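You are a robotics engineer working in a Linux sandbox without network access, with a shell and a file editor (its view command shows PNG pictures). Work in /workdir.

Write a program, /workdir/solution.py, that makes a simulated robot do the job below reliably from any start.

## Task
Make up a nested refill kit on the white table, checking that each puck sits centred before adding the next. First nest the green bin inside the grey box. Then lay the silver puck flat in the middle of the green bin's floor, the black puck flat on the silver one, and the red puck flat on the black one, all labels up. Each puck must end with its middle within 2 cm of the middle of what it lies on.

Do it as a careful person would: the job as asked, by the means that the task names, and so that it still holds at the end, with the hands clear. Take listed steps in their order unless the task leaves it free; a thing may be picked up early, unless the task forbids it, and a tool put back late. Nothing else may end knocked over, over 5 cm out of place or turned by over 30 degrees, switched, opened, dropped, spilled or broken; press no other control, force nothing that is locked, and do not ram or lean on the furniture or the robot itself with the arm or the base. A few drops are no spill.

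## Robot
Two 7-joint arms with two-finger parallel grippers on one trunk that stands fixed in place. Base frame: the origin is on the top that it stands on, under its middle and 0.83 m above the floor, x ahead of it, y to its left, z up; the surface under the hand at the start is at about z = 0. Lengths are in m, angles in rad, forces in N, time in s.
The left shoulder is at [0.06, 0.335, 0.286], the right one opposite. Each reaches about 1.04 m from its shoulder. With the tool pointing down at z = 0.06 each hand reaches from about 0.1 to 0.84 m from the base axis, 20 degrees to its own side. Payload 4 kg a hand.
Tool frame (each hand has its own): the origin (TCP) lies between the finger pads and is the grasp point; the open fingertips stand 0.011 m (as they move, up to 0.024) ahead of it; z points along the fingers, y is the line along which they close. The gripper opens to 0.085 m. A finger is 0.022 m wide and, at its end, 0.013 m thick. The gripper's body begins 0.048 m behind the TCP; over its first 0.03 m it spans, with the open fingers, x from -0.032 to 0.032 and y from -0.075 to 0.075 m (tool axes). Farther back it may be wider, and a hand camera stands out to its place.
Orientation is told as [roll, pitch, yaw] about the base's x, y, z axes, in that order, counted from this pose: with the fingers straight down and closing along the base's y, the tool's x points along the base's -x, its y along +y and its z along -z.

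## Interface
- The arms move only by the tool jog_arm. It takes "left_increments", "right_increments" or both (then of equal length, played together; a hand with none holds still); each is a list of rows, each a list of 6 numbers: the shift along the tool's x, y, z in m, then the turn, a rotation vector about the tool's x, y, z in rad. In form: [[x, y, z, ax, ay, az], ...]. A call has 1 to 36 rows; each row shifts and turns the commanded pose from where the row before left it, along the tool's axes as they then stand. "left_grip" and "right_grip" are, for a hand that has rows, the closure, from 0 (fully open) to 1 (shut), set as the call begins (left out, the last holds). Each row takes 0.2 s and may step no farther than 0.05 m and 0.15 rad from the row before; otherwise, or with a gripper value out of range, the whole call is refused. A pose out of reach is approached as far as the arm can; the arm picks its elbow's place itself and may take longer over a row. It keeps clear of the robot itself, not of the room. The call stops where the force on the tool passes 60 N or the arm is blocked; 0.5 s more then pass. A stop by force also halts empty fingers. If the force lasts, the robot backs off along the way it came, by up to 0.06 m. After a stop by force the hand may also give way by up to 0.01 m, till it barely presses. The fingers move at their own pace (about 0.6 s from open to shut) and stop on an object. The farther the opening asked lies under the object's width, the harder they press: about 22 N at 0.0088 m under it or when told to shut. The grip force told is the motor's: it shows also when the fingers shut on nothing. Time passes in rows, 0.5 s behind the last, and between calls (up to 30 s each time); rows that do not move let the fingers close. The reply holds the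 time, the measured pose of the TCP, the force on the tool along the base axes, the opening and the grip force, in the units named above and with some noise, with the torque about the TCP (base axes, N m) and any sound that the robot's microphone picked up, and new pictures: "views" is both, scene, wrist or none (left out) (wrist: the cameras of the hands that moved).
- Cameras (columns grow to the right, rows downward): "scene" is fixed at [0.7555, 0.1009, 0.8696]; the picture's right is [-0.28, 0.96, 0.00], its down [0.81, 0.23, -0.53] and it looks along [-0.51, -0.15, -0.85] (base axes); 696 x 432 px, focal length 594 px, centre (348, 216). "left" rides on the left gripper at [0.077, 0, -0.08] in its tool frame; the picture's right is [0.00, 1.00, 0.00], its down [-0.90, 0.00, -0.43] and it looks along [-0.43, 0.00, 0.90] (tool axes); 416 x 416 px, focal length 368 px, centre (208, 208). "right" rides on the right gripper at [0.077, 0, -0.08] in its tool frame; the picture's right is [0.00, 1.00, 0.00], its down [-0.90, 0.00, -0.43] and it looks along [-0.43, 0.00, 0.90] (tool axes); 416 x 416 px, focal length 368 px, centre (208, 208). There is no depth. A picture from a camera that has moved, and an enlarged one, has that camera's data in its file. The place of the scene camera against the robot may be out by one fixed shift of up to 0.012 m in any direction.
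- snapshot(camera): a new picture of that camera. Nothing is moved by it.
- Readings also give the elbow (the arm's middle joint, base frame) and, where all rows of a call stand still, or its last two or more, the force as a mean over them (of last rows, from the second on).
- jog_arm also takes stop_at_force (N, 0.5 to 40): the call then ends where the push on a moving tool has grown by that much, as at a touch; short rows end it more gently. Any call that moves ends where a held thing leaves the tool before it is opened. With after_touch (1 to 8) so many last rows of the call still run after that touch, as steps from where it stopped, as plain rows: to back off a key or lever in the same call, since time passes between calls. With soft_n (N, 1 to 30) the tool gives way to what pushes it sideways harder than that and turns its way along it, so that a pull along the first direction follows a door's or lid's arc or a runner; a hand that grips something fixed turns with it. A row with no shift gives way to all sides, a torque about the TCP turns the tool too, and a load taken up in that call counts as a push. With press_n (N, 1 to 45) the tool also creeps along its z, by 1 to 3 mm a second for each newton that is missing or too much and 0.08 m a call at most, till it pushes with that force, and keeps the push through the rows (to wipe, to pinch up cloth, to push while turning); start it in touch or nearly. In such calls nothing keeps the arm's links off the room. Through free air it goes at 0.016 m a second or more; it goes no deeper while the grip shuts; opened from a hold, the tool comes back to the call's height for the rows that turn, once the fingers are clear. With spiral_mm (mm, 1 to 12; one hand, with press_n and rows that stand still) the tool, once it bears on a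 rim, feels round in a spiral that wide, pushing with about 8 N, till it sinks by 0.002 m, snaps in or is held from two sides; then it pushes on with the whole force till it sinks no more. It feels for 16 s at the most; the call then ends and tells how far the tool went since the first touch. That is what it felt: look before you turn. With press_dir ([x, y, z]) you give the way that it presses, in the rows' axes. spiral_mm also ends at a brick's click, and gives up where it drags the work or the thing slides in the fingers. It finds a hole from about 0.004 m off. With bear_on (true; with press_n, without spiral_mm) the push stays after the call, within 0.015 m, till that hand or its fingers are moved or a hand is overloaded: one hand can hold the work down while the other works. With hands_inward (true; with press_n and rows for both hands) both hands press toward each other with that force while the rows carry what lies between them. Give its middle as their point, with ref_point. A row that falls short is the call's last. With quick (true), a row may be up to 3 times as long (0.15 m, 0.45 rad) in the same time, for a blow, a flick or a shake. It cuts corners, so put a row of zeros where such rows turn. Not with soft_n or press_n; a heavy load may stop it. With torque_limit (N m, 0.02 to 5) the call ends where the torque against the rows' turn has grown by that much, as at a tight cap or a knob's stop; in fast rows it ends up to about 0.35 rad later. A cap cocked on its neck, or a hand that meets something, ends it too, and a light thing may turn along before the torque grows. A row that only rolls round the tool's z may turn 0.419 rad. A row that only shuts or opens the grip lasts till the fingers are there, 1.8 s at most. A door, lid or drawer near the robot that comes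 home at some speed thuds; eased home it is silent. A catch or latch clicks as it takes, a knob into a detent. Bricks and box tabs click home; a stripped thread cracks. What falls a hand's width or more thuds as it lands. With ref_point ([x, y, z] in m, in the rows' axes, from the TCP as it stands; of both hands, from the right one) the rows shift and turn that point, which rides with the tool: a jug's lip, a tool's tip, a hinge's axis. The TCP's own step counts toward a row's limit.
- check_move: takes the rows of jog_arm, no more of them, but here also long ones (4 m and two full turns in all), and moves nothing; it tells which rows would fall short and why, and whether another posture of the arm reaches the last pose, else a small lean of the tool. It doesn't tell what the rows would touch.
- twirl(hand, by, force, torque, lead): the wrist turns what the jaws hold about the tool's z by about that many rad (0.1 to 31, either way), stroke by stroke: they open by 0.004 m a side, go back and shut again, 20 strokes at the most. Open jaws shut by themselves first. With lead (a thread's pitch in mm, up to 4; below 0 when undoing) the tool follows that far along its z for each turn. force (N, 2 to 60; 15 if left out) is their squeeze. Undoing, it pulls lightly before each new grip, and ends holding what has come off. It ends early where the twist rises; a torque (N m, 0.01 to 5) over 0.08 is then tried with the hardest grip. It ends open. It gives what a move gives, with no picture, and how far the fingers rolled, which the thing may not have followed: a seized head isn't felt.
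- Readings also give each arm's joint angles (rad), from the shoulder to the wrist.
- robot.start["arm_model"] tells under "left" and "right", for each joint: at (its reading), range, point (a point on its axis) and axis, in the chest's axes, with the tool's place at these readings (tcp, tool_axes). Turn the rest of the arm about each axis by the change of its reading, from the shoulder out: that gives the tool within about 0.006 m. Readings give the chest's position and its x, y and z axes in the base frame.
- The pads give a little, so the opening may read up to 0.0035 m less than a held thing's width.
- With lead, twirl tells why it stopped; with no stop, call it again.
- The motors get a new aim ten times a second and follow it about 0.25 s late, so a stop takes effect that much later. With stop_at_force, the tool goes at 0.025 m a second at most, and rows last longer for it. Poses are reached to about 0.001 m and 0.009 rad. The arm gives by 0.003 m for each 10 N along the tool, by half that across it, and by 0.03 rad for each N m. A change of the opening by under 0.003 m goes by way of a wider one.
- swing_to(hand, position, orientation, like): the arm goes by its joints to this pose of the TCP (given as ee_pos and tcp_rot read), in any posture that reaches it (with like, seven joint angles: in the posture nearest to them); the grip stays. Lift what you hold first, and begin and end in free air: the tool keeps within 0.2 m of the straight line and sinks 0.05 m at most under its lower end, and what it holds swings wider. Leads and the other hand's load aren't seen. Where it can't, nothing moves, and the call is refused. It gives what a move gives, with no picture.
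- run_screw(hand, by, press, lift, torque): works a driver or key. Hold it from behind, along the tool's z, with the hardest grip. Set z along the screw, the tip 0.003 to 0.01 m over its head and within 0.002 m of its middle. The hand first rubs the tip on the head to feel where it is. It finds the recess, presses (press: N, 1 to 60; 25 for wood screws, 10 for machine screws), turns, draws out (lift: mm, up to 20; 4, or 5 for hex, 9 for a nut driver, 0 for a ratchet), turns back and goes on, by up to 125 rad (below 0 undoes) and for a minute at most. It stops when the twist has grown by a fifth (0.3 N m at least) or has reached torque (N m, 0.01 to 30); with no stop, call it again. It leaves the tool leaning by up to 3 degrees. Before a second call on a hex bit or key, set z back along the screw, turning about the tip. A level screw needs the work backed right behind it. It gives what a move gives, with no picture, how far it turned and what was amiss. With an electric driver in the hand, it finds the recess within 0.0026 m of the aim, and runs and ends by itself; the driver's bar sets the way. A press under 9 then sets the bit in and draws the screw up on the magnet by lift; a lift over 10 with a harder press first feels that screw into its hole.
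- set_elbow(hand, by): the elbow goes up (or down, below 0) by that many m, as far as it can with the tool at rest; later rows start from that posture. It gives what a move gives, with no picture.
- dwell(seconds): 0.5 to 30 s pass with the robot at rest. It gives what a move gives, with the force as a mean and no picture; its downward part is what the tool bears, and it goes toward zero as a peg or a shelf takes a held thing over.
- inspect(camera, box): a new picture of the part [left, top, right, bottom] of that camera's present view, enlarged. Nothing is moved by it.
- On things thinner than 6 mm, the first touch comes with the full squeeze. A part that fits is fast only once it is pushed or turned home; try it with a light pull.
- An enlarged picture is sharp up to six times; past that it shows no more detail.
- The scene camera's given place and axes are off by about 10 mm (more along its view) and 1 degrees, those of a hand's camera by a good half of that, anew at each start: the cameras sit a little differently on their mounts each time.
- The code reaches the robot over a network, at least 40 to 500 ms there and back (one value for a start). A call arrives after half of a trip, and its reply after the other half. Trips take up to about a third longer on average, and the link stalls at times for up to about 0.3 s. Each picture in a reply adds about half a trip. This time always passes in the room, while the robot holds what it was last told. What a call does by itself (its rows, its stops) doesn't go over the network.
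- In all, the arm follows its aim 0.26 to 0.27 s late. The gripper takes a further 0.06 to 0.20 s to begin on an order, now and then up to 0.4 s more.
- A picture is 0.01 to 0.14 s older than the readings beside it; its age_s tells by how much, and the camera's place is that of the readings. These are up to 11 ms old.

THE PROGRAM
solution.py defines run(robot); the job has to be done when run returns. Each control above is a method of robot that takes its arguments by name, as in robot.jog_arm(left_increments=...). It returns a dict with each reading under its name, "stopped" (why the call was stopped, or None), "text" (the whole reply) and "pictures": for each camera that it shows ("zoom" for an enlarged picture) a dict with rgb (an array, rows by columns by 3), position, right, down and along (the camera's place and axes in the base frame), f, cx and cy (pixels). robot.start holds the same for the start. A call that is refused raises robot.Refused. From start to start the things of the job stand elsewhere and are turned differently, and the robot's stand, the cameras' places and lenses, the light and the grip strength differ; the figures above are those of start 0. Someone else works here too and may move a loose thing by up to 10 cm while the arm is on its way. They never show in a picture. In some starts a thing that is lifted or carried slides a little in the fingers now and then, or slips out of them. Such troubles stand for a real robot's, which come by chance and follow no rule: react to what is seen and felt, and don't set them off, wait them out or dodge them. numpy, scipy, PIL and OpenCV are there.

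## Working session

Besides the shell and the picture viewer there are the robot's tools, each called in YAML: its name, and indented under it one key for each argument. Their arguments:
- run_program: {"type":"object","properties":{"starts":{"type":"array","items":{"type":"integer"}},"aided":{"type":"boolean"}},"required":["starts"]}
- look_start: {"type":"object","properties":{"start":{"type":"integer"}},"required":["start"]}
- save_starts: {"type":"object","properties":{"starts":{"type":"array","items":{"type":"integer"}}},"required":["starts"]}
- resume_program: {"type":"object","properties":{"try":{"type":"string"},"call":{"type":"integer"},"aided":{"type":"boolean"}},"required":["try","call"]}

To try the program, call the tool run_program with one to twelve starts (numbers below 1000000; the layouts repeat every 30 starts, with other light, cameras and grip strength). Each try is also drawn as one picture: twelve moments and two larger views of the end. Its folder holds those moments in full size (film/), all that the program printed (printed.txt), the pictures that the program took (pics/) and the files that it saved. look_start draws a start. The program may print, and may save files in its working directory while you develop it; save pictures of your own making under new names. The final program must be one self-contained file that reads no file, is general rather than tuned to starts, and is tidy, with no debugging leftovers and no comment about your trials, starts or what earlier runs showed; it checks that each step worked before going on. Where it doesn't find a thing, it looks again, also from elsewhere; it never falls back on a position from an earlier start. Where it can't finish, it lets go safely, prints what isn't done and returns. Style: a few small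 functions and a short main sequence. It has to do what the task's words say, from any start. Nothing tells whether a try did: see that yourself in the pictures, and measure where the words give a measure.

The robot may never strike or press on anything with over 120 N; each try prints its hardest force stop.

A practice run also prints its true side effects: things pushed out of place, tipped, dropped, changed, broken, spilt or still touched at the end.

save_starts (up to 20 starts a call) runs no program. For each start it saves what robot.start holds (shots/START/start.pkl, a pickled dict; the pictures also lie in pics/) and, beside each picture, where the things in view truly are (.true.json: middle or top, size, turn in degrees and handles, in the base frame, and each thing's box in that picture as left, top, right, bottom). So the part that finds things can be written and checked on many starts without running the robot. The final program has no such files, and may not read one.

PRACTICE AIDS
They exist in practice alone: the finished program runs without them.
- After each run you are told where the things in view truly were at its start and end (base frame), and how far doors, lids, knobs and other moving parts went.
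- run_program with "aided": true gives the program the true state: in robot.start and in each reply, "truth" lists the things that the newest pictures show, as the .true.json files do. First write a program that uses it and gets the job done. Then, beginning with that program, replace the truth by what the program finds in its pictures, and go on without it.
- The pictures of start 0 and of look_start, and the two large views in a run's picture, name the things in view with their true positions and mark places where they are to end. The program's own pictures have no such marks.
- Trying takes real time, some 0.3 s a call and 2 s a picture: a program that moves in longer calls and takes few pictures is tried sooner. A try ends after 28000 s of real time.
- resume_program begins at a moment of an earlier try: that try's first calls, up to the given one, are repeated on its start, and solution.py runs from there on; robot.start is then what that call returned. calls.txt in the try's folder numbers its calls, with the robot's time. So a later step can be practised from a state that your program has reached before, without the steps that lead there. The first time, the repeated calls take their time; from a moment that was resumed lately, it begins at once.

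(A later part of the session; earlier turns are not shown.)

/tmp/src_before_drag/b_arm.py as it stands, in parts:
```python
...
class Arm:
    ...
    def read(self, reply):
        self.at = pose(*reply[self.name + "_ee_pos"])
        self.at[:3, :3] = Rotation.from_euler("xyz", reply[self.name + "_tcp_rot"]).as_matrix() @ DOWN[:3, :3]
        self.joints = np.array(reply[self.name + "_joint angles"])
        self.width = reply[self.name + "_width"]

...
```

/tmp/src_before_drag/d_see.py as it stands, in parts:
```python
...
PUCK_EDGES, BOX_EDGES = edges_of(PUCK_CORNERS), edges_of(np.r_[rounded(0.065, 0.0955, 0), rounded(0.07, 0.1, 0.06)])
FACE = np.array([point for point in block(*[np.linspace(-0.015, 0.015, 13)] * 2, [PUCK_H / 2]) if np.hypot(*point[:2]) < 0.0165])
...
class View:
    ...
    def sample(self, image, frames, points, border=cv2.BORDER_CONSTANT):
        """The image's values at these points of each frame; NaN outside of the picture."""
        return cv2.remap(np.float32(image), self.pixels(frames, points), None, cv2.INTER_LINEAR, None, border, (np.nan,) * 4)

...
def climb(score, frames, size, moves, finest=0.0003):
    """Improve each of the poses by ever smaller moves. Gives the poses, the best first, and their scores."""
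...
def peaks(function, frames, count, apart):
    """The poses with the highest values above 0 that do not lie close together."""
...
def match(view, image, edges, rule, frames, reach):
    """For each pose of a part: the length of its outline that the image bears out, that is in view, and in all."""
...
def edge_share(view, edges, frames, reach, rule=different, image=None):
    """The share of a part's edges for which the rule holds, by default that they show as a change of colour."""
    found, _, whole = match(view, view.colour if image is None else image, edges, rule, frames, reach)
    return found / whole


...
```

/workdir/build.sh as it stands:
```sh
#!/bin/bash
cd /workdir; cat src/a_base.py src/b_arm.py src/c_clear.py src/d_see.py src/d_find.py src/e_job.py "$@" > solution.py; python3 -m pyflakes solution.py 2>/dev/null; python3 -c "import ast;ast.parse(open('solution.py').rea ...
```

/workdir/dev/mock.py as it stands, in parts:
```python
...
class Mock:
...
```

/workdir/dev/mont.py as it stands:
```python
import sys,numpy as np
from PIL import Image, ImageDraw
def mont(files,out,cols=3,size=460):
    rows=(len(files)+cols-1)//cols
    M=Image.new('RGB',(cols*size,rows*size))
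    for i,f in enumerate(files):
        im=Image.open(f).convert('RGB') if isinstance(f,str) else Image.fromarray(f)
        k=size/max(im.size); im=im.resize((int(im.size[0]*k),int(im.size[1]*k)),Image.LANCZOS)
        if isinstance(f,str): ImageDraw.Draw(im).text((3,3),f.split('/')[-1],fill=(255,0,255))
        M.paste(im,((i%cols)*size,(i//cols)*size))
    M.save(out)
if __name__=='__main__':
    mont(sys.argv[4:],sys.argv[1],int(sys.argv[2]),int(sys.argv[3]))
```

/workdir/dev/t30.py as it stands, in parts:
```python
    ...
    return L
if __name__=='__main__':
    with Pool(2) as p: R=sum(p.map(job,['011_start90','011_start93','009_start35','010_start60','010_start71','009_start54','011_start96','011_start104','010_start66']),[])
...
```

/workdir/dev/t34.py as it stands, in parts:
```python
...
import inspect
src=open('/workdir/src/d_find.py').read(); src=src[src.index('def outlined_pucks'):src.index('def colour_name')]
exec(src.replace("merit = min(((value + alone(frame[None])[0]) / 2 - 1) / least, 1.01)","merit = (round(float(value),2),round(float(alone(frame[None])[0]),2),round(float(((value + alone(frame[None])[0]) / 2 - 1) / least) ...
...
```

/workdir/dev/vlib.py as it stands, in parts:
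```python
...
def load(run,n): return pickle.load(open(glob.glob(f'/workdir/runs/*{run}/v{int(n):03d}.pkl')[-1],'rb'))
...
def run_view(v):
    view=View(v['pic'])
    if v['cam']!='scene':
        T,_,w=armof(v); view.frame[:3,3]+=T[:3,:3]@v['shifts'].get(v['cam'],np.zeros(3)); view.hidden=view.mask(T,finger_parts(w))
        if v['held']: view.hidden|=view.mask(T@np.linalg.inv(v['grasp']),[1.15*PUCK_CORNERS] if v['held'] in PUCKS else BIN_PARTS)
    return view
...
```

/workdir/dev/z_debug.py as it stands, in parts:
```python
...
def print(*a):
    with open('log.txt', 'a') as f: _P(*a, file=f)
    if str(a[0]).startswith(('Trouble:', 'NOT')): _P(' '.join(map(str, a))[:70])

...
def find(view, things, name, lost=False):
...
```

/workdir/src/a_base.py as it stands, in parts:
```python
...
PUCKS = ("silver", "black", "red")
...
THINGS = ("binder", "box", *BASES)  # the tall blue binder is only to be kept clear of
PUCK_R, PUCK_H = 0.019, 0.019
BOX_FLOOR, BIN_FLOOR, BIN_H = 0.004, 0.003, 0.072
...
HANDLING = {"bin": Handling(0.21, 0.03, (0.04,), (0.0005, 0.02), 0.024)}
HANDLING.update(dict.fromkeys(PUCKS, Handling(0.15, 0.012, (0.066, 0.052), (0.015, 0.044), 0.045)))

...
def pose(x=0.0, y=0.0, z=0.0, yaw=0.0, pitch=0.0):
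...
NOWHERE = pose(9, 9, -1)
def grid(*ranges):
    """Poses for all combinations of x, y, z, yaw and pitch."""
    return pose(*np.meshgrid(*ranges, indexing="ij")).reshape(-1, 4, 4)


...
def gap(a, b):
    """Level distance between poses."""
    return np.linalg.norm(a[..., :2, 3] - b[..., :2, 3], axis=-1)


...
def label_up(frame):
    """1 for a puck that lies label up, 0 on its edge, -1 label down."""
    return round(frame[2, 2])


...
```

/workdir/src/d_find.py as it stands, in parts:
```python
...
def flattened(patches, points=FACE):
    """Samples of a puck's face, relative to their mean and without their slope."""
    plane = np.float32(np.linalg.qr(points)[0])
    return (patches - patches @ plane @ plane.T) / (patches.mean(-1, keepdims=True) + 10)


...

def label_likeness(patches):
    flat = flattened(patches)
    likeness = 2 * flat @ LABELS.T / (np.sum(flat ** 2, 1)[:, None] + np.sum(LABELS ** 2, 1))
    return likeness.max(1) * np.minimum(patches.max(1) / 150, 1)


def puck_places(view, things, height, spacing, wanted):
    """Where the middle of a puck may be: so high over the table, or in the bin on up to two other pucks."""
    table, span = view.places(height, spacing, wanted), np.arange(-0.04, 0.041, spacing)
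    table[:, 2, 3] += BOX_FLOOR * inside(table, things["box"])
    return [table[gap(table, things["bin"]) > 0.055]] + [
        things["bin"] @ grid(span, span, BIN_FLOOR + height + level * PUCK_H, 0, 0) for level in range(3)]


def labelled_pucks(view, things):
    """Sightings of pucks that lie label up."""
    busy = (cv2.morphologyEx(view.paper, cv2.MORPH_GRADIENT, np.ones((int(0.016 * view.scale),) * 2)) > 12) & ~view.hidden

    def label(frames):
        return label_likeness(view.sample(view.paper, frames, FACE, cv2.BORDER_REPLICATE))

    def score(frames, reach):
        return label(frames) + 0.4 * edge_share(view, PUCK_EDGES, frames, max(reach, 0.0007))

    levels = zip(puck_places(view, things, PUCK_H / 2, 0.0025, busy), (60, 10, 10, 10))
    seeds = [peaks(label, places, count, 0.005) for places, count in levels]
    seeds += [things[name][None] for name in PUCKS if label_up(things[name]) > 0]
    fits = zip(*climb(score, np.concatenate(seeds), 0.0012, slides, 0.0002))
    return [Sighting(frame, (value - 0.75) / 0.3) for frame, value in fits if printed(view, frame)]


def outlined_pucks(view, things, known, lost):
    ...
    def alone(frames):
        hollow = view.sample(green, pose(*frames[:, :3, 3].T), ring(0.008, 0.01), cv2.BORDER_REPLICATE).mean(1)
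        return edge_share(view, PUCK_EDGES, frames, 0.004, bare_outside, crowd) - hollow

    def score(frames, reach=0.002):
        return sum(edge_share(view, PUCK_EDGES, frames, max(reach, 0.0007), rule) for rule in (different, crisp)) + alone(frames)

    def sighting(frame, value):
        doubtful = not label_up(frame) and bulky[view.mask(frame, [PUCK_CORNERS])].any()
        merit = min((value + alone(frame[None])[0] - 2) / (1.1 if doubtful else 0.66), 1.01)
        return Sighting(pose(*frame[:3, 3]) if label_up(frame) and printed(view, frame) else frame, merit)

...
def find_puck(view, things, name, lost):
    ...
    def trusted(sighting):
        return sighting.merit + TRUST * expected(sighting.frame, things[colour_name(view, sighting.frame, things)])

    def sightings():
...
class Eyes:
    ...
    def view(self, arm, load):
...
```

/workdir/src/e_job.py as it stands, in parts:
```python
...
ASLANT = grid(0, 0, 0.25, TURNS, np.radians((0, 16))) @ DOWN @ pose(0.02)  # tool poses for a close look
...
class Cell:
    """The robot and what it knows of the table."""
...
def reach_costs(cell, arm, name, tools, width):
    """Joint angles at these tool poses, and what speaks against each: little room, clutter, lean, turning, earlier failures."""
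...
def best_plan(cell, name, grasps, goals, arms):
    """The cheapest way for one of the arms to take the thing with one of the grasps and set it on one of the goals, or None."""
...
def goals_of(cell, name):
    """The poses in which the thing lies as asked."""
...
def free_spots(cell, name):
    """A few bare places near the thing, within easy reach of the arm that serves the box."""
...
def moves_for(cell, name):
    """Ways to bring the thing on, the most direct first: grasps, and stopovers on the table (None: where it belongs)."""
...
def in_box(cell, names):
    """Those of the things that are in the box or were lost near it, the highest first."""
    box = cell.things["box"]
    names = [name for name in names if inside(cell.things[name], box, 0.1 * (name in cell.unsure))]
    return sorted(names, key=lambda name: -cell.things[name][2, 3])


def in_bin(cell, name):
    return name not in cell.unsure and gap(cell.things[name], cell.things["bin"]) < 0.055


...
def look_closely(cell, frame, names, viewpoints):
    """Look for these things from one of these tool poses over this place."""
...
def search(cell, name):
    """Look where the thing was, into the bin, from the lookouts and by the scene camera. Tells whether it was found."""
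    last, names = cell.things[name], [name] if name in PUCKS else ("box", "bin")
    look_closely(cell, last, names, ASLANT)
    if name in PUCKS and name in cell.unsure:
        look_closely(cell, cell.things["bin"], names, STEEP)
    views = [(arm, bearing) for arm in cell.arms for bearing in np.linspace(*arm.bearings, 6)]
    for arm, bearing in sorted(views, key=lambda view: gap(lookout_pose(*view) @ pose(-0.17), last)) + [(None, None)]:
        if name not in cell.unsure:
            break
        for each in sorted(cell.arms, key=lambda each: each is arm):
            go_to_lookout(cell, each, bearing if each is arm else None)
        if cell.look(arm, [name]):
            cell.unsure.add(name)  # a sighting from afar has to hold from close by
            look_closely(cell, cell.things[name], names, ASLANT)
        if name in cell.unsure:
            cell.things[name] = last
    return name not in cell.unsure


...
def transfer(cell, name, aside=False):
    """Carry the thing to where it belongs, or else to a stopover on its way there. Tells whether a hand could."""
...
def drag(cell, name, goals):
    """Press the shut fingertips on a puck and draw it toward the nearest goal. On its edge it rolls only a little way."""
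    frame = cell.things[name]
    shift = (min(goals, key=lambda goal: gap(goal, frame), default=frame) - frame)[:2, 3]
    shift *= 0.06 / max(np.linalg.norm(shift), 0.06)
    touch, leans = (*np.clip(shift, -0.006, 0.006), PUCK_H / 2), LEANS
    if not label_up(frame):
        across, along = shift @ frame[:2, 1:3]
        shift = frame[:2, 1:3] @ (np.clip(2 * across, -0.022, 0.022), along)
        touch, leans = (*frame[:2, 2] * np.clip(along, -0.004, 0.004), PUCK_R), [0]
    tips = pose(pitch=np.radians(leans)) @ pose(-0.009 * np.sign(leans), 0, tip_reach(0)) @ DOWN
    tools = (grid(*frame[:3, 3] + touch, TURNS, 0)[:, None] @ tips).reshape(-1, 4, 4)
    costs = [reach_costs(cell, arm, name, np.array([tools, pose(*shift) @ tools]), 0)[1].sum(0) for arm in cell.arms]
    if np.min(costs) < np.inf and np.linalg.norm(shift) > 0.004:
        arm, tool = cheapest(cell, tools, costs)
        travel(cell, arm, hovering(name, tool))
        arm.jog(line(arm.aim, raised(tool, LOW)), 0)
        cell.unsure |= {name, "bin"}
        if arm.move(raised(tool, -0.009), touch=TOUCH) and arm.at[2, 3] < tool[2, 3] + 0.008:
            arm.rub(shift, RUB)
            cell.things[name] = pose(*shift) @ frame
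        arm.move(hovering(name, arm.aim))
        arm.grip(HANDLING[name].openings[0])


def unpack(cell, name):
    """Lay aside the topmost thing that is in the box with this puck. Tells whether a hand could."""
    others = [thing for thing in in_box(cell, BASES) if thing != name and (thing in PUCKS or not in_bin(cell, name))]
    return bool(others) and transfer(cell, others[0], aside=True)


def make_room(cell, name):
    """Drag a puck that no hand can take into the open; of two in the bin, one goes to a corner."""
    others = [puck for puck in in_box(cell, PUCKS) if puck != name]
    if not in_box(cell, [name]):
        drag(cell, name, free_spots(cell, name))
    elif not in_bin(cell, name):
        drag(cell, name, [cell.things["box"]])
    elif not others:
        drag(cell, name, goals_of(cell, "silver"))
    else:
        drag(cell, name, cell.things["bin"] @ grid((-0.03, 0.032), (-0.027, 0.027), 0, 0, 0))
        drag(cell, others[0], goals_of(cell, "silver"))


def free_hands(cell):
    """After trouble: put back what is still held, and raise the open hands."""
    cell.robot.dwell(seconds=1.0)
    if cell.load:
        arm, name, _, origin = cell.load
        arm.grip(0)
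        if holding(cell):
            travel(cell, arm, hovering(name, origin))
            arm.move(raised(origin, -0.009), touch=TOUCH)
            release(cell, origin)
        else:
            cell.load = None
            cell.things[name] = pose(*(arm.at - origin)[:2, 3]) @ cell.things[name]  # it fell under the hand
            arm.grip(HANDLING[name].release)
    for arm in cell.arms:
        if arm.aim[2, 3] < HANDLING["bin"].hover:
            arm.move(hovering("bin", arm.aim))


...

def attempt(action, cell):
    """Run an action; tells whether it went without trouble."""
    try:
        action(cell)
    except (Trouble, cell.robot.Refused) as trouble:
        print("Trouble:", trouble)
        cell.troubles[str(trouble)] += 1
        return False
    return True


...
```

```bash
cd /workdir && f(){ echo == $1; sed -n '/dropped/,$p' runs/017_start$1/log.txt | grep -v " box m\|NOT DONE\|m0.0$" | grep -v " bin m.*tilt 0$" | sed 's/  */ /g; s/Trouble: //' | cut -c1-90 | sed -n "$2"; }; f 125 '1,60p'; f 136 '8,40p'; f 130 '1,30p'; f 133 '1,20p'
```

```text
== 125
dropped silver [-0.02 -0.003]
 v15 z0.33 silver m2.5 at [ 0.212 -0.028 0.016] up1 err [2. 2. 0.] tilt 0
drag silver up1 in bin [-0.015 -0.009 0.012] call 52
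 rub [0.005 0.01 ] went [0.005 0.009 0. ]
the silver was out of the fingers' reach
 v17 z0.33 silver m2.5 at [ 0.216 -0.02 0.016] up1 err [2. 2. 0.] tilt 0
plan silver right cost 11.3 w 0.052 pitch 0 to [ 0.217 -0.018 0.033] t=174.4 call 64
 v18 z0.23 silver m2.4 at [ 0.214 -0.02 0.016] up1 err [0. 2. 0.] tilt 0
 v19 z0.18 silver m2.4 at [ 0.215 -0.021 0.016] up1 err [1. 1. 0.] tilt 0
stopped in row 6 (right hand): the held thing left the tool; the commanded pose is now the
 v22 z0.51 silver m1.0 at [ 0.231 -0.044 0.026] up0 err [-5. -3. 1.] tilt 90
 v25 z0.51 silver m1.0 at [ 0.23 -0.042 0.026] up0 err [-6. -1. 1.] tilt 90
 v27 z0.51 silver m1.1 at [ 0.207 -0.015 0.016] up1 err [-29. 26. -9.] tilt 90 BAD
 v30 z0.51 silver m1.5 at [ 0.231 -0.031 0.016] up1 err [-5. 10. -9.] tilt 90
 v38 z0.87 silver m1.0 at [ 0.459 -0.233 0.01 ] up1 GHOST
plan bin right cost 1.0 w 0.04 pitch 0 to [0.403 0.003 0.084] t=368.2 call 128
release bin [ 1. 1. -1.] 0.0127
 v47 z0.30 silver m1.0 at [0.339 0.246 0.019] up0 err [ 2. -1. -3.] tilt 90
plan bin right cost 0.5 w 0.04 pitch 0 to [ 0.285 -0.004 0.076] t=467.4 call 155
release bin [ 1. -2. -20.] 0.0124
plan silver right cost 3.2 w 0.066 pitch 0 to [0.42 0.05 0.036] t=506.1 call 173
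the silver is not where it was
 v63 z0.51 silver m1.0 at [ 0.195 -0. 0.026] up0 err [-2. 3. 0.] tilt 90
 v64 z0.33 silver m1.7 at [ 0.196 -0.003 0.026] up0 err [-1. -0. 0.] tilt 90
drag silver up0 in bin [-0.03 0.015 0.022] call 202
 rub [ 0.022 -0.011] went [ 0.022 -0.012 0.001]
the silver was out of the fingers' reach
 v71 z0.51 silver m1.0 at [ 0.023 -0.3 0.019] up0 err [-175. -296. -8.] tilt 90 BAD
the right hand fell short
the right hand fell short
the right hand fell short
the right hand fell short
The bin sits on the box, 3 mm off its middle.
T 735.1
== 136
 v22 z0.23 silver m2.6 at [0.146 0.154 0.017] up1 err [-0. -1. 0.] tilt 0
 v23 z0.23 silver m2.6 at [0.145 0.154 0.017] up1 err [-1. -1. 0.] tilt 0
 v24 z0.18 silver m2.6 at [0.145 0.154 0.017] up1 err [-1. -1. 0.] tilt 0
the silver is not clear for the fingers
 v25 z0.33 silver m2.7 at [0.146 0.153 0.017] up1 err [-0. -1. 0.] tilt 0
plan silver right cost 11.5 w 0.052 pitch 0 to [0.145 0.153 0.033] t=226.5 call 85
 v26 z0.23 silver m2.6 at [0.145 0.154 0.017] up1 err [-1. 0. 0.] tilt 0
 v27 z0.18 silver m2.7 at [0.145 0.155 0.017] up1 err [-1. 1. 0.] tilt 0
release silver [-1. 2. -0.] 0.038
 v30 z0.23 silver m1.3 at [0.148 0.158 0.016] up1 err [6. 7. 0.] tilt 0 BAD
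plan black left cost 8.2 w 0.066 pitch -32 to [0.158 0.159 0.055] t=274.8 call 102
 v31 z0.18 black m2.7 at [ 0.139 -0.001 0.01 ] up1 err [ 0. -0. 0.] tilt 0
 v32 z0.14 black m2.5 at [ 0.14 -0.001 0.01 ] up1 err [ 1. -0. 0.] tilt 0
 v33 z0.19 silver m1.3 at [0.148 0.161 0.016] up1 err [ 6. 10. 0.] tilt 0 BAD
release black [ 2. 2. -0.] 0.0373
 v35 z0.19 black m1.6 at [0.157 0.158 0.036] up1 err [7. 1. 0.] tilt 0
plan red left cost 2.7 w 0.066 pitch -24 to [0.164 0.159 0.074] t=310.1 call 119
 v36 z0.19 red m2.8 at [ 0.176 -0.279 0.01 ] up1 err [-0. 1. 0.] tilt 0
 v37 z0.14 red m2.5 at [ 0.176 -0.279 0.01 ] up1 err [0. 1. 0.] tilt 0
release red [-3. -2. -0.] 0.0372
 v41 z0.33 red m2.8 at [0.154 0.16 0.055] up1 err [1. 0. 0.] tilt 0
The bin sits on the box, 0 mm off its middle.
The silver sits on the bin, 15 mm off its middle.
The black sits on the silver, 9 mm off its middle.
The red sits on the black, 4 mm off its middle.
T 363.8
== 130
dropped black [0.019 0.008]
 v23 z0.51 black m1.0 at [0.411 0.015 0.023] up0 err [-2. 1. -5.] tilt 113
 v24 z0.32 black m1.6 at [0.409 0.011 0.023] up0 err [-4. -3. -5.] tilt 113
plan silver left cost 7.7 w 0.052 pitch 8 to [0.401 0.172 0.027] t=231.4 call 80
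 v25 z0.23 silver m2.2 at [ 0.379 -0.012 0.016] up1 err [ 1. -1. 0.] tilt 0
the silver cannot be taken as planned
drag black up0 in bin [-0.028 0.024 0.019] call 85
 rub [0.005 0.003] went [ 0.005 0.003 -0.002]
drag silver up1 in bin [-0.001 -0.001 0.012] call 93
 rub [0.003 0.008] went [0.003 0.007 0. ]
the black was out of the fingers' reach
 v27 z0.32 silver m2.1 at [ 0.383 -0.004 0.016] up1 err [ 2. -1. 0.] tilt 0
 v28 z0.32 black m1.7 at [0.416 0.018 0.026] up0 err [2. 4. 1.] tilt 90
plan silver left cost 6.6 w 0.052 pitch 0 to [ 0.22 -0.03 0.026] t=304.1 call 110
 v29 z0.22 silver m2.1 at [ 0.382 -0.005 0.016] up1 err [ 1. -2. 0.] tilt 0
 v30 z0.18 silver m2.2 at [ 0.381 -0.004 0.016] up1 err [ 0. -1. 0.] tilt 0
release silver [0. 1. 1.] 0.0381
 v31 z0.22 silver m1.8 at [ 0.221 -0.03 0.01 ] up1 err [ 1. -1. 0.] tilt 0
drag black up0 in bin [-0.04 0.026 0.022] call 124
 rub [-0.017 -0.014] went [-0.017 -0.014 0. ]
the black was out of the fingers' reach
 v33 z0.32 black m1.7 at [0.396 0.003 0.026] up0 err [-1. 3. 1.] tilt 90
drag black up0 in bin [-0.021 0.01 0.022] call 138
 rub [-0.012 -0.01 ] went [-0.012 -0.011 0. ]
the black was out of the fingers' reach
 v35 z0.33 black m1.7 at [ 0.384 -0.009 0.026] up0 err [-1. 1. 1.] tilt 90
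drag black up0 in bin [-0.007 0.001 0.022] call 150
 rub [-0.002 0.004] went [-0.002 0.002 0. ]
the black was out of the fingers' reach
T 421.2
== 133
dropped red [-0.028 0.031]
 v46 z0.33 red m1.0 at [0.305 0.023 0.016] up1 err [ -0. -0. -11.] tilt 118 BAD
plan black left cost 7.1 w 0.052 pitch -8 to [ 0.198 -0.09 0.027] t=471.2 call 182
 v47 z0.22 black m1.6 at [ 0.347 -0.026 0.016] up1 err [-2. 0. 0.] tilt 0
the black cannot be taken as planned
drag red up1 in bin [-0.03 -0.013 0.013] call 186
drag silver up1 in bin [-0.006 -0. 0.013] call 186
the red was out of the fingers' reach
 v48 z0.33 red m1.7 at [0.306 0.023 0.016] up1 err [ 1. -0. -11.] tilt 118 BAD
drag red up1 in bin [-0.03 -0.011 0.013] call 189
drag silver up1 in bin [-0.006 -0. 0.013] call 189
the red was out of the fingers' reach
 v49 z0.33 red m1.0 at [0.307 0.023 0.016] up-1 err [ 2. 0. -11.] tilt 118 BAD
drag red up-1 in bin [-0.03 -0.011 0.013] call 192
drag silver up1 in bin [-0.006 -0. 0.013] call 192
the red was out of the fingers' reach
 v50 z0.33 red m1.0 at [0.306 0.023 0.016] up1 err [ 1. 0. -11.] tilt 118 BAD
drag red up1 in bin [-0.03 -0.011 0.013] call 195
drag silver up1 in bin [-0.006 -0. 0.013] call 195
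the red was out of the fingers' reach
```

```bash
cd /workdir && ls runs/015_start125 | grep -v pkl; cat dev/crops.py; grep -h "BAD" runs/01[2-7]_*/log.txt | grep "tilt 0 BAD" | grep -v "z0.5" | grep "silver\|black\|red" | cut -c1-100; grep -c "" /dev/null; cat runs/01[2-7]_*/log.txt | grep "silver\|black\|red" | grep " z0.[12]" | grep "up1 err" | grep "tilt 0" | wc -l
```

```text
calls.txt
film
film.png
log.txt
pics
printed.txt
solution.py
exec(open('/workdir/dev/vlib.py').read())
out=[]
for a in sys.argv[1:]:
    run,n,name=a.split(':'); v=load('start'+run,int(n)); view=run_view(v); t=v['out'][name]
    P=np.stack(np.meshgrid(np.linspace(-.04,.04,180),np.linspace(.04,-.04,180),PUCK_H/2),-1)[:,:,0]
    im=np.uint8(np.clip(np.nan_to_num(view.sample(v['pic']['rgb'],pose(*t[:3,3])[None],P)),0,255)).copy()
    cv2.putText(im,f"{run}:{n} {name} {v['out'][name+'_tilt']}",(2,12),0,0.42,(255,0,255),1); out.append(im)
while len(out)%6: out.append(0*out[0])
cv2.imwrite('/workdir/dev/m.png',np.vstack([np.hstack(out[i:i+6]) for i in range(0,len(out),6)])[...,::-1])
  v19 z0.23 silver m1.3 at [0.303 0.209 0.016] up1 err [-7.  5.  0.] tilt 0 BAD
  v23 z0.18 red m1.9 at [ 0.25  -0.208  0.01 ] up1 err [-7. -5.  0.] tilt 0 BAD
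  v13 z0.17 silver m1.8 at [ 0.37 -0.08  0.01] up1 err [16. 26.  0.] tilt 0 BAD
  v65 z0.25 silver m1.2 at [0.208 0.044 0.016] up1 err [-4.  8.  0.] tilt 0 BAD
  v30 z0.23 silver m1.3 at [0.148 0.158 0.016] up1 err [6. 7. 0.] tilt 0 BAD
  v33 z0.19 silver m1.3 at [0.148 0.161 0.016] up1 err [ 6. 10.  0.] tilt 0 BAD
0
1143
```

```bash
cd /workdir && python3 - <<'E'
import glob,re,numpy as np
R=[]
for f in sorted(glob.glob('runs/01[2-7]_*/log.txt')):
    for l in open(f):
        m=re.match(r'\s+v(\d+) z([\d.]+) (silver|black|red) m([-\d.]+) at \[(.*?)\] up(-?\d) err \[(.*?)\] tilt (\d+)',l)
        if m and float(m[2])<0.36 and m[8]=='0':
            e=np.array(m[7].split(),float); R.append((f.split('/')[1],int(m[1]),m[3],float(m[4]),np.hypot(*e[:2]),e[2],m[6]))
print(len(R))
for lo,hi in ((1,1.4),(1.4,1.7),(1.7,2),(2,2.3),(2.3,4)):
    E=np.array([r[4] for r in R if lo<=r[3]<hi]); print(lo,hi,len(E),np.percentile(E,[50,90,100]).round(1))
print(' '.join(f"{r[0]}:{r[1]}:{r[2]}/m{r[3]}/e{r[4]:.0f}/u{r[6]}" for r in R if r[4]>=4.5 or r[3]<1.7))
E
cat dev/vlib.py | head -30
```

```text
1201
1 1.4 14 [ 3.1  9.1 11.7]
1.4 1.7 21 [1.4 3.2 7.1]
1.7 2 46 [ 1.4  3.  30.5]
2 2.3 144 [1.4 2.2 3.6]
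2.3 4 976 [1.4 2.2 3.2]
012_start124:16:silver/m1.6/e1/u1 012_start127:28:black/m1.1/e1/u1 013_start134:14:silver/m1.0/e5/u-1 013_start134:15:silver/m1.1/e2/u1 013_start134:17:silver/m1.3/e2/u1 013_start134:23:silver/m1.2/e7/u1 013_start137:14:silver/m1.6/e2/u1 013_start143:19:silver/m1.3/e1/u1 014_start144:23:silver/m1.4/e1/u1 014_start145:14:silver/m1.0/e3/u1 014_start146:14:silver/m1.5/e3/u1 014_start147:22:silver/m1.6/e1/u1 014_start149:14:silver/m1.4/e1/u1 014_start149:19:silver/m1.3/e9/u1 014_start152:17:silver/m1.5/e1/u1 014_start152:31:black/m1.1/e3/u1 014_start155:23:red/m1.9/e9/u1 015_start122:14:silver/m1.6/e1/u1 015_start125:13:silver/m1.8/e31/u1 015_start125:14:silver/m1.6/e3/u1 015_start143:19:silver/m1.4/e2/u1 016_start120:65:silver/m1.2/e9/u1 016_start126:14:silver/m1.6/e3/u1 016_start132:19:silver/m1.5/e1/u1 016_start136:14:silver/m1.5/e2/u1 017_start121:63:silver/m1.5/e1/u1 017_start122:14:silver/m1.4/e1/u1 017_start122:30:black/m1.3/e1/u1 017_start126:35:silver/m1.4/e1/u1 017_start128:17:silver/m1.6/e1/u1 017_start128:23:silver/m1.5/e1/u1 017_start129:32:silver/m1.3/e1/u1 017_start133:18:silver/m1.6/e1/u1 017_start133:47:black/m1.6/e2/u1 017_start136:30:silver/m1.3/e9/u1 017_start136:33:silver/m1.3/e12/u1 017_start136:35:black/m1.6/e7/u1
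import sys,pickle,glob,time,json,os
sys.path.insert(0,'/workdir/dev')
from mont import mont
exec(compile(''.join(open('/workdir/src/'+f).read() for f in ('a_base.py','b_arm.py','c_clear.py','d_see.py','d_find.py')),'sol','exec'))
np.set_printoptions(linewidth=200,precision=4,suppress=True)
def load(run,n): return pickle.load(open(glob.glob(f'/workdir/runs/*{run}/v{int(n):03d}.pkl')[-1],'rb'))
def draw(im,view,shape,frame,col):
    rays=shape.points-(np.linalg.inv(frame)@view.frame[:,3])[:3]; fr=np.einsum('ki,kfi->fk',rays,shape.faces)<0
    k=im.shape[0]/view.rgb.shape[0]
    for s in np.flatnonzero(fr[0]!=fr[1]):
        h=shape.tangents[s]*shape.lengths[s]*0.35
        a,b=(view.pixels(frame,[shape.points[s]-h,shape.points[s]+h])+0.5)*k-0.5
        if np.abs([a,b]).max()<5000: cv2.line(im,tuple(np.int32(a*16)),tuple(np.int32(b*16)),col,1,cv2.LINE_AA,4)
def draw(im,view,parts,frame,col):
    k=im.shape[0]/view.rgb.shape[0]; m=np.zeros(im.shape[:2],np.uint8)
    for p in parts: cv2.fillConvexPoly(m,cv2.convexHull(np.int32(16*((view.pixels(frame,p)+0.5)*k-0.5))),1,shift=4)
    im[(m>0)&(cv2.erode(m,np.ones((3,3)))==0)]=col
CAL=pickle.load(open('/workdir/dev/cal.pkl','rb'))
def true_view(run,v):
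    view=View(v['pic']); k=[k for k in CAL if k[0].endswith(run) and k[1]==v['cam']]
    if k:
        x=CAL[k[0]]; D=pose(*x[:3]); D[:3,:3]=Rotation.from_rotvec(x[3:]).as_matrix(); view.frame=view.frame@D
    return view
def armof(v): return v['arms'][v['cam']=='right']
PADS=pickle.load(open('/workdir/dev/pads.pkl','rb')) if os.path.exists('/workdir/dev/pads.pkl') else {}
def pad_view(run,v):
    view=View(v['pic'])
    if v['cam']!='scene':
        T,_,w=armof(v); s=[x for k,x in PADS.items() if k[0].endswith(run) and k[1]==v['cam']][0]
        if s is not None: view.frame[:3,3]+=T[:3,:3]@s
```

```bash
cd /workdir && sed -n 30,60p dev/vlib.py; cat > dev/crop2.py <<'E'
exec(open('/workdir/dev/vlib.py').read())
out=[]
for a in sys.argv[1:]:
    run,n,name=a.split(':'); v=load(run,int(n)); view=run_view(v); t=v['out'][name]
    th=dict.fromkeys(THINGS,NOWHERE); th.update(v['known']); f,m=find(view,th,name,False)
    P=np.stack(np.meshgrid(np.linspace(-.04,.04,200),np.linspace(.04,-.04,200),PUCK_H/2),-1)[:,:,0]
    im=np.uint8(np.clip(np.nan_to_num(view.sample(v['pic']['rgb'],pose(*t[:3,3])[None],P)),0,255)).copy()
    if f is not None:
        d=(f-t)[:2,3]*2500; cv2.circle(im,(int(100+d[0]),int(100-d[1])),47,(255,255,0),1)
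    cv2.putText(im,f"{run[9:]}:{n} {name} m{m:.1f}",(2,12),0,0.42,(255,0,255),1); out.append(im)
while len(out)%5: out.append(0*out[0])
cv2.imwrite('/workdir/dev/m.png',np.vstack([np.hstack(out[i:i+5]) for i in range(0,len(out),5)])[...,::-1])
E
python3 dev/crop2.py 013_start134:14:silver 013_start134:23:silver 014_start149:19:silver 014_start155:23:red 015_start125:13:silver 016_start120:65:silver 017_start136:30:silver 017_start136:33:silver 017_start136:35:black 014_start145:14:silver
```

```text
        if s is not None: view.frame[:3,3]+=T[:3,:3]@s
        view.hidden=view.mask(T,finger_parts(w))
        if v['held']:
            view.hidden|=view.mask(T@np.linalg.inv(v['grasp']),[1.15*PUCK_CORNERS] if v['held'] in PUCKS else BIN_PARTS)
    return view
RUNS=[d.split('/')[-1] for d in sorted(glob.glob('/workdir/runs/00[89]_*'))]
def views(run): return [(int(f[-7:-4]),pickle.load(open(f,'rb'))) for f in sorted(glob.glob(f'/workdir/runs/{run}/v*.pkl'))]
def run_view(v):
    view=View(v['pic'])
    if v['cam']!='scene':
        T,_,w=armof(v); view.frame[:3,3]+=T[:3,:3]@v['shifts'].get(v['cam'],np.zeros(3)); view.hidden=view.mask(T,finger_parts(w))
        if v['held']: view.hidden|=view.mask(T@np.linalg.inv(v['grasp']),[1.15*PUCK_CORNERS] if v['held'] in PUCKS else BIN_PARTS)
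    return view
NEW=[d.split('/')[-1] for d in sorted(glob.glob('/workdir/runs/01*_*'))]
def any_view(run,n):
    v=load(run,n)
    if 'shifts' not in v: return v,pad_view(run,v)
    if n<12 and os.path.exists(f'/workdir/runs/{run}/v{n+1:03d}.pkl'): v['shifts']=load(run,n+1)['shifts']
    return v,run_view(v)
```

View /workdir/dev/m.png

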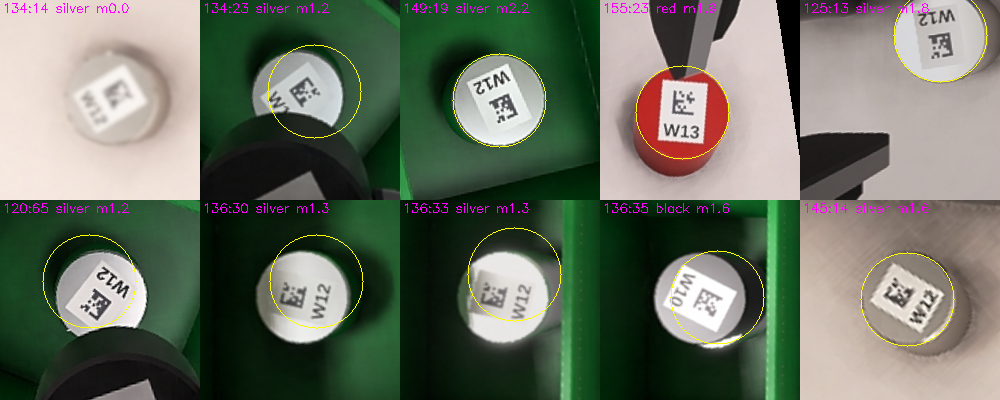

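```bash
cd /workdir && cat > dev/t36.py <<'E'
exec(open('/workdir/dev/vlib.py').read())
import re
from multiprocessing import Pool
R=[]
for f in sorted(glob.glob('/workdir/runs/01[2-7]_*/log.txt')):
    for l in open(f):
        m=re.match(r'\s+v(\d+) z([\d.]+) (silver|black|red) m([-\d.]+) at \[(.*?)\] up(-?\d) err \[(.*?)\] tilt (\d+)',l)
        if m and float(m[2])<0.36 and m[8]=='0': R.append((f.split('/')[-2],int(m[1]),m[3],float(m[4])))
R=[r for i,r in enumerate(R) if (r[3]<2.05 or i%25==0) and r[:2] not in(('014_start155',23),('015_start125',13))]
def job(r):
    v=load(r[0],r[1]); view=run_view(v); t=v['out'][r[2]]; t=pose(*t[:3,3]); out=[]
    label=lambda F: label_likeness(view.sample(view.paper,F,FACE,cv2.BORDER_REPLICATE))
    seeds=t@grid(*[np.linspace(-.012,.012,7)]*2,0,0,0)
    for w,rule in VAR:
        def score(F,reach): return label(F)+w*np.mean([edge_share(view,PUCK_EDGES,F,max(reach,0.0007),q) for q in rule],0)
        F,val=climb(score,seeds,0.0012,slides,0.0002)
        out.append((1000*gap(F[0],t),label(F[:1])[0],edge_share(view,PUCK_EDGES,F[:1],0.0007)[0]))
    return out
VAR=[(0.4,[different]),(0.8,[different]),(1.5,[different]),(0.8,[different,crisp]),(1.5,[different,crisp])]
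if __name__=='__main__':
    with Pool(2) as p: O=np.array(p.map(job,R))
    print(len(R))
    for i,v in enumerate(VAR): print(v[0],len(v[1]),np.percentile(O[:,i,0],[50,90,100]).round(1),[f"{R[k][0][9:]}:{R[k][1]} {O[k,i].round(2)}" for k in np.flatnonzero(O[:,i,0]>4)])
    for k in np.flatnonzero(O[:,0,0]>4): print(R[k],O[k,-1].round(2))
E
export OMP_NUM_THREADS=1 OPENBLAS_NUM_THREADS=1; time python3 dev/t36.py
```

```text
164
0.4 1 [ 1.3  2.6 11.7] ['134:14 [4.12 0.79 0.55]', '134:23 [5.96 0.73 0.57]', '148:29 [4.25 0.79 0.74]', '120:65 [9.35 0.66 0.63]', '132:19 [8.64 0.7  0.72]', '136:30 [9.88 0.71 0.56]', '136:33 [11.73  0.72  0.52]']
0.8 1 [1.4 2.6 8.3] ['134:14 [4.1  0.77 0.59]', '148:29 [5.28 0.78 0.76]', '152:31 [4.12 0.55 0.76]', '120:65 [8.27 0.62 0.7 ]']
1.5 1 [1.3 2.5 5.3] ['134:14 [4.2  0.74 0.61]', '148:29 [5.28 0.78 0.76]', '152:31 [4.12 0.55 0.76]']
0.8 2 [1.4 2.7 9.3] ['134:14 [4.41 0.73 0.62]', '120:65 [9.27 0.66 0.63]']
1.5 2 [1.4 2.5 4.4] ['134:14 [4.41 0.73 0.62]']
('013_start134', 14, 'silver', 1.0) [4.41 0.73 0.62]
('013_start134', 23, 'silver', 1.2) [2.   0.52 0.83]
('014_start148', 29, 'black', 1.8) [1.5  0.75 0.73]
('016_start120', 65, 'silver', 1.2) [1.8  0.37 0.85]
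('016_start132', 19, 'silver', 1.5) [0.45 0.49 0.97]
('017_start136', 30, 'silver', 1.3) [1.5  0.49 0.98]
('017_start136', 33, 'silver', 1.3) [1.3  0.44 0.94]
real	2m21.138s
user	4m23.456s
sys	0m1.778s
```

```bash
cd /workdir && python3 - <<'E'
def rep(a,b):
    global s
    assert s.count(a)==1,(a,s.count(a)); s=s.replace(a,b)
p='src/d_find.py'; s=open(p).read()
rep('''def label_likeness(patches):
    flat = flattened(patches)
''','''def label_likeness(view, frames):
    patches = view.sample(view.paper, frames, FACE, cv2.BORDER_REPLICATE)
    flat = flattened(patches)
''')
rep('''def puck_places(''','''def puck_outline(view, frames, reach):
    return sum(edge_share(view, PUCK_EDGES, frames, max(reach, 0.0007), rule) for rule in (different, crisp))


def centred(view, frame):
    """A labelled puck's pose with more weight on its outline, since a shadow or a glare on the label misleads."""
    def score(frames, reach=0.002):
        return label_likeness(view, frames) + 0.75 * puck_outline(view, frames, reach)

    seeds = frame @ grid(*[np.linspace(-0.012, 0.012, 9)] * 2, 0, 0, 0)
    return climb(score, np.r_[[frame], peaks(score, seeds, 6, 0.001)], 0.0012, slides, 0.0002)[0][0]


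def puck_places(''')
rep('''    def label(frames):
        return label_likeness(view.sample(view.paper, frames, FACE, cv2.BORDER_REPLICATE))

''','')
rep("return label(frames) + 0.4","return label_likeness(view, frames) + 0.4")
rep("peaks(label, places, count, 0.005)","peaks(lambda frames: label_likeness(view, frames), places, count, 0.005)")
rep("return sum(edge_share(view, PUCK_EDGES, frames, max(reach, 0.0007), rule) for rule in (different, crisp)) + alone(frames)","return puck_outline(view, frames, reach) + alone(frames)")
rep('''            return sighting
''','''            return sighting._replace(frame=centred(view, sighting.frame)) if label_up(sighting.frame) > 0 else sighting
''')
open(p,'w').write(s)
E
cat > dev/t37.py <<'E'
exec(open('/workdir/dev/vlib.py').read())
import re
from multiprocessing import Pool
R=[]
for f in sorted(glob.glob('/workdir/runs/01[2-7]_*/log.txt')):
    for l in open(f):
        m=re.match(r'\s+v(\d+) z([\d.]+) (silver|black|red) m([-\d.]+) at \[(.*?)\] up(-?\d) err \[(.*?)\] tilt (\d+)',l)
        if m and m[8]=='0' and m[6]=='1' and float(m[4])>1: R.append((f.split('/')[-2],int(m[1]),m[3],float(m[4]),float(m[2]),np.array(m[5].split(),float),np.array(m[7].split(),float)))
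R=[r for i,r in enumerate(R) if (r[3]<2.3 or i%3==0) and r[:2] not in(('014_start155',23),('015_start125',13))]
def job(r):
    v=load(r[0],r[1])
    if r[1]<12 and os.path.exists(f'/workdir/runs/{r[0]}/v{r[1]+1:03d}.pkl'): v['shifts']=load(r[0],r[1]+1)['shifts']
    view=run_view(v); t=v['out'][r[2]]; f=pose(*r[5])
    return 1000*gap(f,t),1000*gap(centred(view,f),t)
if __name__=='__main__':
    with Pool(2) as p: O=np.array(p.map(job,R))
    z=np.array([r[4] for r in R])
    for sel in (z<0.36,z>=0.36):
        print(sel.sum(),np.percentile(O[sel],[50,90,99,100],axis=0).T.round(1),[f"{R[k][0][9:]}:{R[k][1]} {R[k][2]} {O[k].round()}" for k in np.flatnonzero(sel&(O[:,1]>4)&(O[:,1]<30)&((z<0.36)|(O[:,1]>O[:,0]+3)))])
E
export OMP_NUM_THREADS=1 OPENBLAS_NUM_THREADS=1; time python3 dev/t37.py
```

```text
554 [[ 1.4  2.2  5.1 11.7]
 [ 1.6  2.5  3.4  3.8]] []
310 [[ 2.8  6.3  8.5 15.8]
 [ 3.5  7.3  9.2 10.6]] ['126:0 silver [5. 8.]', '136:0 silver [4. 7.]', '138:0 silver [2. 8.]', '141:0 silver [2. 8.]', '151:0 silver [1. 6.]', '151:1 silver [1. 6.]', '126:0 silver [5. 8.]', '129:0 silver [2. 6.]', '139:1 silver [2. 5.]', '126:0 silver [5. 9.]', '129:0 silver [2. 5.]', '129:1 silver [1. 4.]', '139:1 silver [1. 5.]', '129:0 silver [2. 6.]', '129:1 silver [1. 4.]', '139:1 silver [2. 6.]']
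real	1m8.528s
user	2m5.966s
sys	0m6.663s
```

```bash
cd /workdir && python3 - <<'E'
import pickle,glob,numpy as np
np.set_printoptions(precision=2,suppress=True)
v=pickle.load(open(sorted(glob.glob('runs/017_start125/v*.pkl'))[-1],'rb')); print(v['call'],v['cam'],[(a[0][:3,3],a[1]) for a in v['arms']])
E
tail -22 runs/017_start125/calls.txt | tr '\n' ';'; echo; sed -n '/dropped/,$p' runs/017_start121/log.txt | grep -v " box m\|NOT DONE\|m0.0$" | grep -v " bin m.*tilt 0$" | sed 's/  */ /g; s/Trouble: //' | cut -c1-80 | grep -v "up1 err.*tilt 0$" | head -50
```

```text
230 left [(array([0.01, 0.17, 0.43]), array([ 1.92, -0.34,  0.02,  1.73,  0.01,  1.75,  2.74])), (array([ 0.23, -0.36,  0.43]), array([-0.13, -0.34,  0.04,  1.73,  0.02,  1.75,  2.71]))]
220 657.6 s swing_to;221 657.8 s snapshot;222 666.0 s swing_to;223 672.1 s swing_to;224 672.3 s snapshot;225 681.5 s swing_to;226 685.2 s swing_to;227 685.4 s snapshot;228 691.6 s swing_to;229 699.7 s swing_to;230 699.9 s snapshot;231 711.6 s swing_to;232 714.8 s jog_arm;233 716.5 s dwell;234 717.6 s jog_arm;235 719.3 s dwell;236 720.4 s jog_arm;237 722.1 s dwell;238 723.2 s jog_arm;239 725.0 s dwell;240 729.8 s jog_arm;241 735.1 s swing_to;
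dropped red [0.017 0.024]
 v36 z0.33 red m1.0 at [0.247 0.021 0.016] up-1 err [ 1. -1. 0.] tilt 180
plan black left cost 6.8 w 0.052 pitch 8 to [ 0.318 -0.15 0.027] t=349.6 call 12
the black cannot be taken as planned
drag black up1 in bin [-0.017 0.002 0.032] call 129
 rub [-0.028 -0.006] went [-0.027 -0.005 -0.004]
drag silver up1 in bin [-0.005 -0.001 0.012] call 135
 rub [-0.002 -0.004] went [-0.001 -0.003 0. ]
the black was out of the fingers' reach
 v40 z0.33 black m1.3 at [ 0.183 -0.023 0.036] up1 err [ 2. -1. 11.] tilt 36 BAD
plan black left cost 4.9 w 0.066 pitch -8 to [ 0.342 -0.09 0.027] t=416.9 call 1
the black is not where it was
 v42 z0.33 black m1.5 at [ 0.18 -0.029 0.036] up1 err [-1. -7. 11.] tilt 36 BAD
plan black right cost 5.1 w 0.066 pitch 8 to [ 0.382 -0.051 0.027] t=451.7 call 
 v43 z0.24 black m1.3 at [ 0.175 -0.026 0.036] up1 err [-6. -4. 11.] tilt 36 BAD
 v44 z0.23 black m1.3 at [ 0.178 -0.027 0.036] up1 err [-3. -5. 11.] tilt 36 BAD
the black is not in the fingers
plan silver right cost 6.8 w 0.052 pitch 0 to [ 0.38 -0.05 0.026] t=621.5 call 2
release silver [-1. 2. -0.] 0.0377
 v64 z0.33 black m1.0 at [0.188 0.032 0.026] up0 err [-0. -0. 1.] tilt 90
drag black up0 in bin [0.017 0.038 0.022] call 230
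drag red up-1 in bin [ 0.024 -0.022 0.012] call 230
 rub [-0.031 -0.025] went [-0.031 -0.025 -0. ]
the black was out of the fingers' reach
 v66 z0.33 black m1.7 at [0.188 0.032 0.026] up0 err [ 1. -1. 1.] tilt 90
 v67 z0.33 red m1.7 at [0.223 0.01 0.016] up-1 err [-1. -0. 0.] tilt 180
drag black up0 in bin [0.006 0.036 0.022] call 244
 rub [0.017 0.016] went [0.017 0.016 0. ]
drag red up-1 in bin [-0.001 -0.006 0.012] call 250
 rub [-0.009 -0.005] went [-0.008 -0.005 -0. ]
the black was out of the fingers' reach
 v70 z0.30 black m1.4 at [0.197 0.041 0.026] up0 err [-0. -0. 1.] tilt 90
 v71 z0.33 red m1.7 at [0.219 0.004 0.017] up-1 err [0. 0. 0.] tilt 180
plan red right cost 6.6 w 0.052 pitch 8 to [0.321 0.208 0.027] t=788.9 call 266
 v72 z0.24 red m1.7 at [0.218 0.004 0.017] up-1 err [-1. -0. 0.] tilt 180
 v73 z0.19 red m1.7 at [0.218 0.004 0.017] up-1 err [-1. -0. 0.] tilt 180
release red [-2. -1. 1.] 0.0381
 v74 z0.24 red m1.7 at [0.319 0.21 0.01 ] up-1 err [-1. 2. 0.] tilt 180
drag black up0 in bin [0.014 0.038 0.022] call 281
the black was out of the fingers' reach
The bin sits on the box, 12 mm off its middle.
T 844.4
```

```bash
cd /workdir && python3 - <<'E'
def rep(a,b):
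    global s
    assert s.count(a)==1,(a,s.count(a)); s=s.replace(a,b)
def between(a,b,new):
    global s
    i=s.index(a); j=s.index(b,i); s=s[:i]+new+s[j:]
p='src/e_job.py'; s=open(p).read()
between("def unpack(cell, name):","def free_hands(cell):",'''def unpack(cell, name):
    """Lay aside one of the things that are in the box with this puck, the bin last. Tells whether a hand could."""
    others = in_box(cell, set(PUCKS) - {name}) or ([] if in_bin(cell, name) else in_box(cell, ["bin"]))
    return any(transfer(cell, other, aside=True) for other in others)


def make_room(cell, name):
    """Drag a puck that no hand can take into the open. In the bin, one goes to the stack's place and the others to corners."""
    if not in_bin(cell, name):
        drag(cell, name, [cell.things["box"]] if in_box(cell, [name]) else free_spots(cell, name))
        return
    spot, corners = goals_of(cell, "silver")[0], cell.things["bin"] @ grid((-0.03, 0.032), (-0.027, 0.027), 0, 0, 0)
    first, *others = sorted(in_box(cell, PUCKS) or [name], key=lambda puck: max(gap(cell.things[puck], spot), 0.02))
    for puck in others:
        if gap(cell.things[puck], cell.things[first]) > PUCK_R:
            drag(cell, puck, corners)
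    drag(cell, first, [spot])


''')
rep("np.clip(along, -0.004, 0.004)","np.clip(along, -0.007, 0.007)")
rep("            look_closely(cell, cell.things[name], names, ASLANT)\n","            attempt(look_closely, cell, cell.things[name], names, ASLANT)\n")
rep('''def attempt(action, cell):
    """Run an action; tells whether it went without trouble."""
    try:
        action(cell)
''','''def attempt(action, cell, *arguments):
    """Run an action; tells whether it went without trouble."""
    try:
        action(cell, *arguments)
''')
open(p,'w').write(s)
p='src/a_base.py'; s=open(p).read()
rep("(0.066, 0.052)","(0.066, 0.052, 0.046)")
open(p,'w').write(s)
E
cat > dev/t38.py <<'E'
import sys; args=sys.argv[1:]; sys.argv=['x']
exec(open('/workdir/dev/mock.py').read().split("if __name__")[0])
import glob
np.set_printoptions(precision=3,suppress=True,linewidth=200)
v=pickle.load(open(sorted(glob.glob('/workdir/runs/017_start130/v*.pkl'))[-1],'rb'))
m=Mock(10); cell=Cell(m); cell.things=dict(v['known']); cell.eyes.view(None,None); B=cell.things['bin']
print((np.linalg.inv(B)@cell.things['black'])[:3])
for x,y in ((-.009,0),(-.002,0),(.005,0),(-.016,0),(-.009,.01)):
    row=[]
    for yaw in (0,22,45,67,90):
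        cell.things['black']=B@pose(x,y,BIN_FLOOR+PUCK_R,np.radians(yaw),np.pi/2)
        g,st=moves_for(cell,'black')[1]; p=best_plan(cell,'black',g,st,cell.arms)
        pk=min(reach_costs(cell,a,'black',cell.things['black']@g,w)[1].min() for a in cell.arms for w in(.052,.046))
        row.append(f"{pk:.1f}/"+(f"{p.cost:.1f}" if p else '-'))
    print(x,y,len(st),row)
E
export OMP_NUM_THREADS=1 OPENBLAS_NUM_THREADS=1; time python3 dev/t38.py
```

```text
[[ 0.     0.677  0.736 -0.008]
 [-0.     0.736 -0.677  0.001]
 [-1.     0.     0.     0.022]]
-0.009 0 9 ['2.0/3.1', '2.2/3.2', 'inf/-', '2.2/3.4', '2.0/3.2']
-0.002 0 11 ['inf/-', '2.9/4.3', 'inf/-', '2.9/4.3', 'inf/-']
0.005 0 9 ['inf/-', 'inf/-', 'inf/-', 'inf/-', 'inf/-']
-0.016 0 9 ['inf/-', 'inf/-', 'inf/-', 'inf/-', 'inf/-']
-0.009 0.01 11 ['2.0/3.1', '2.5/3.5', 'inf/-', '2.0/3.3', '2.0/3.1']
real	1m5.048s
user	1m4.716s
sys	0m0.140s
```

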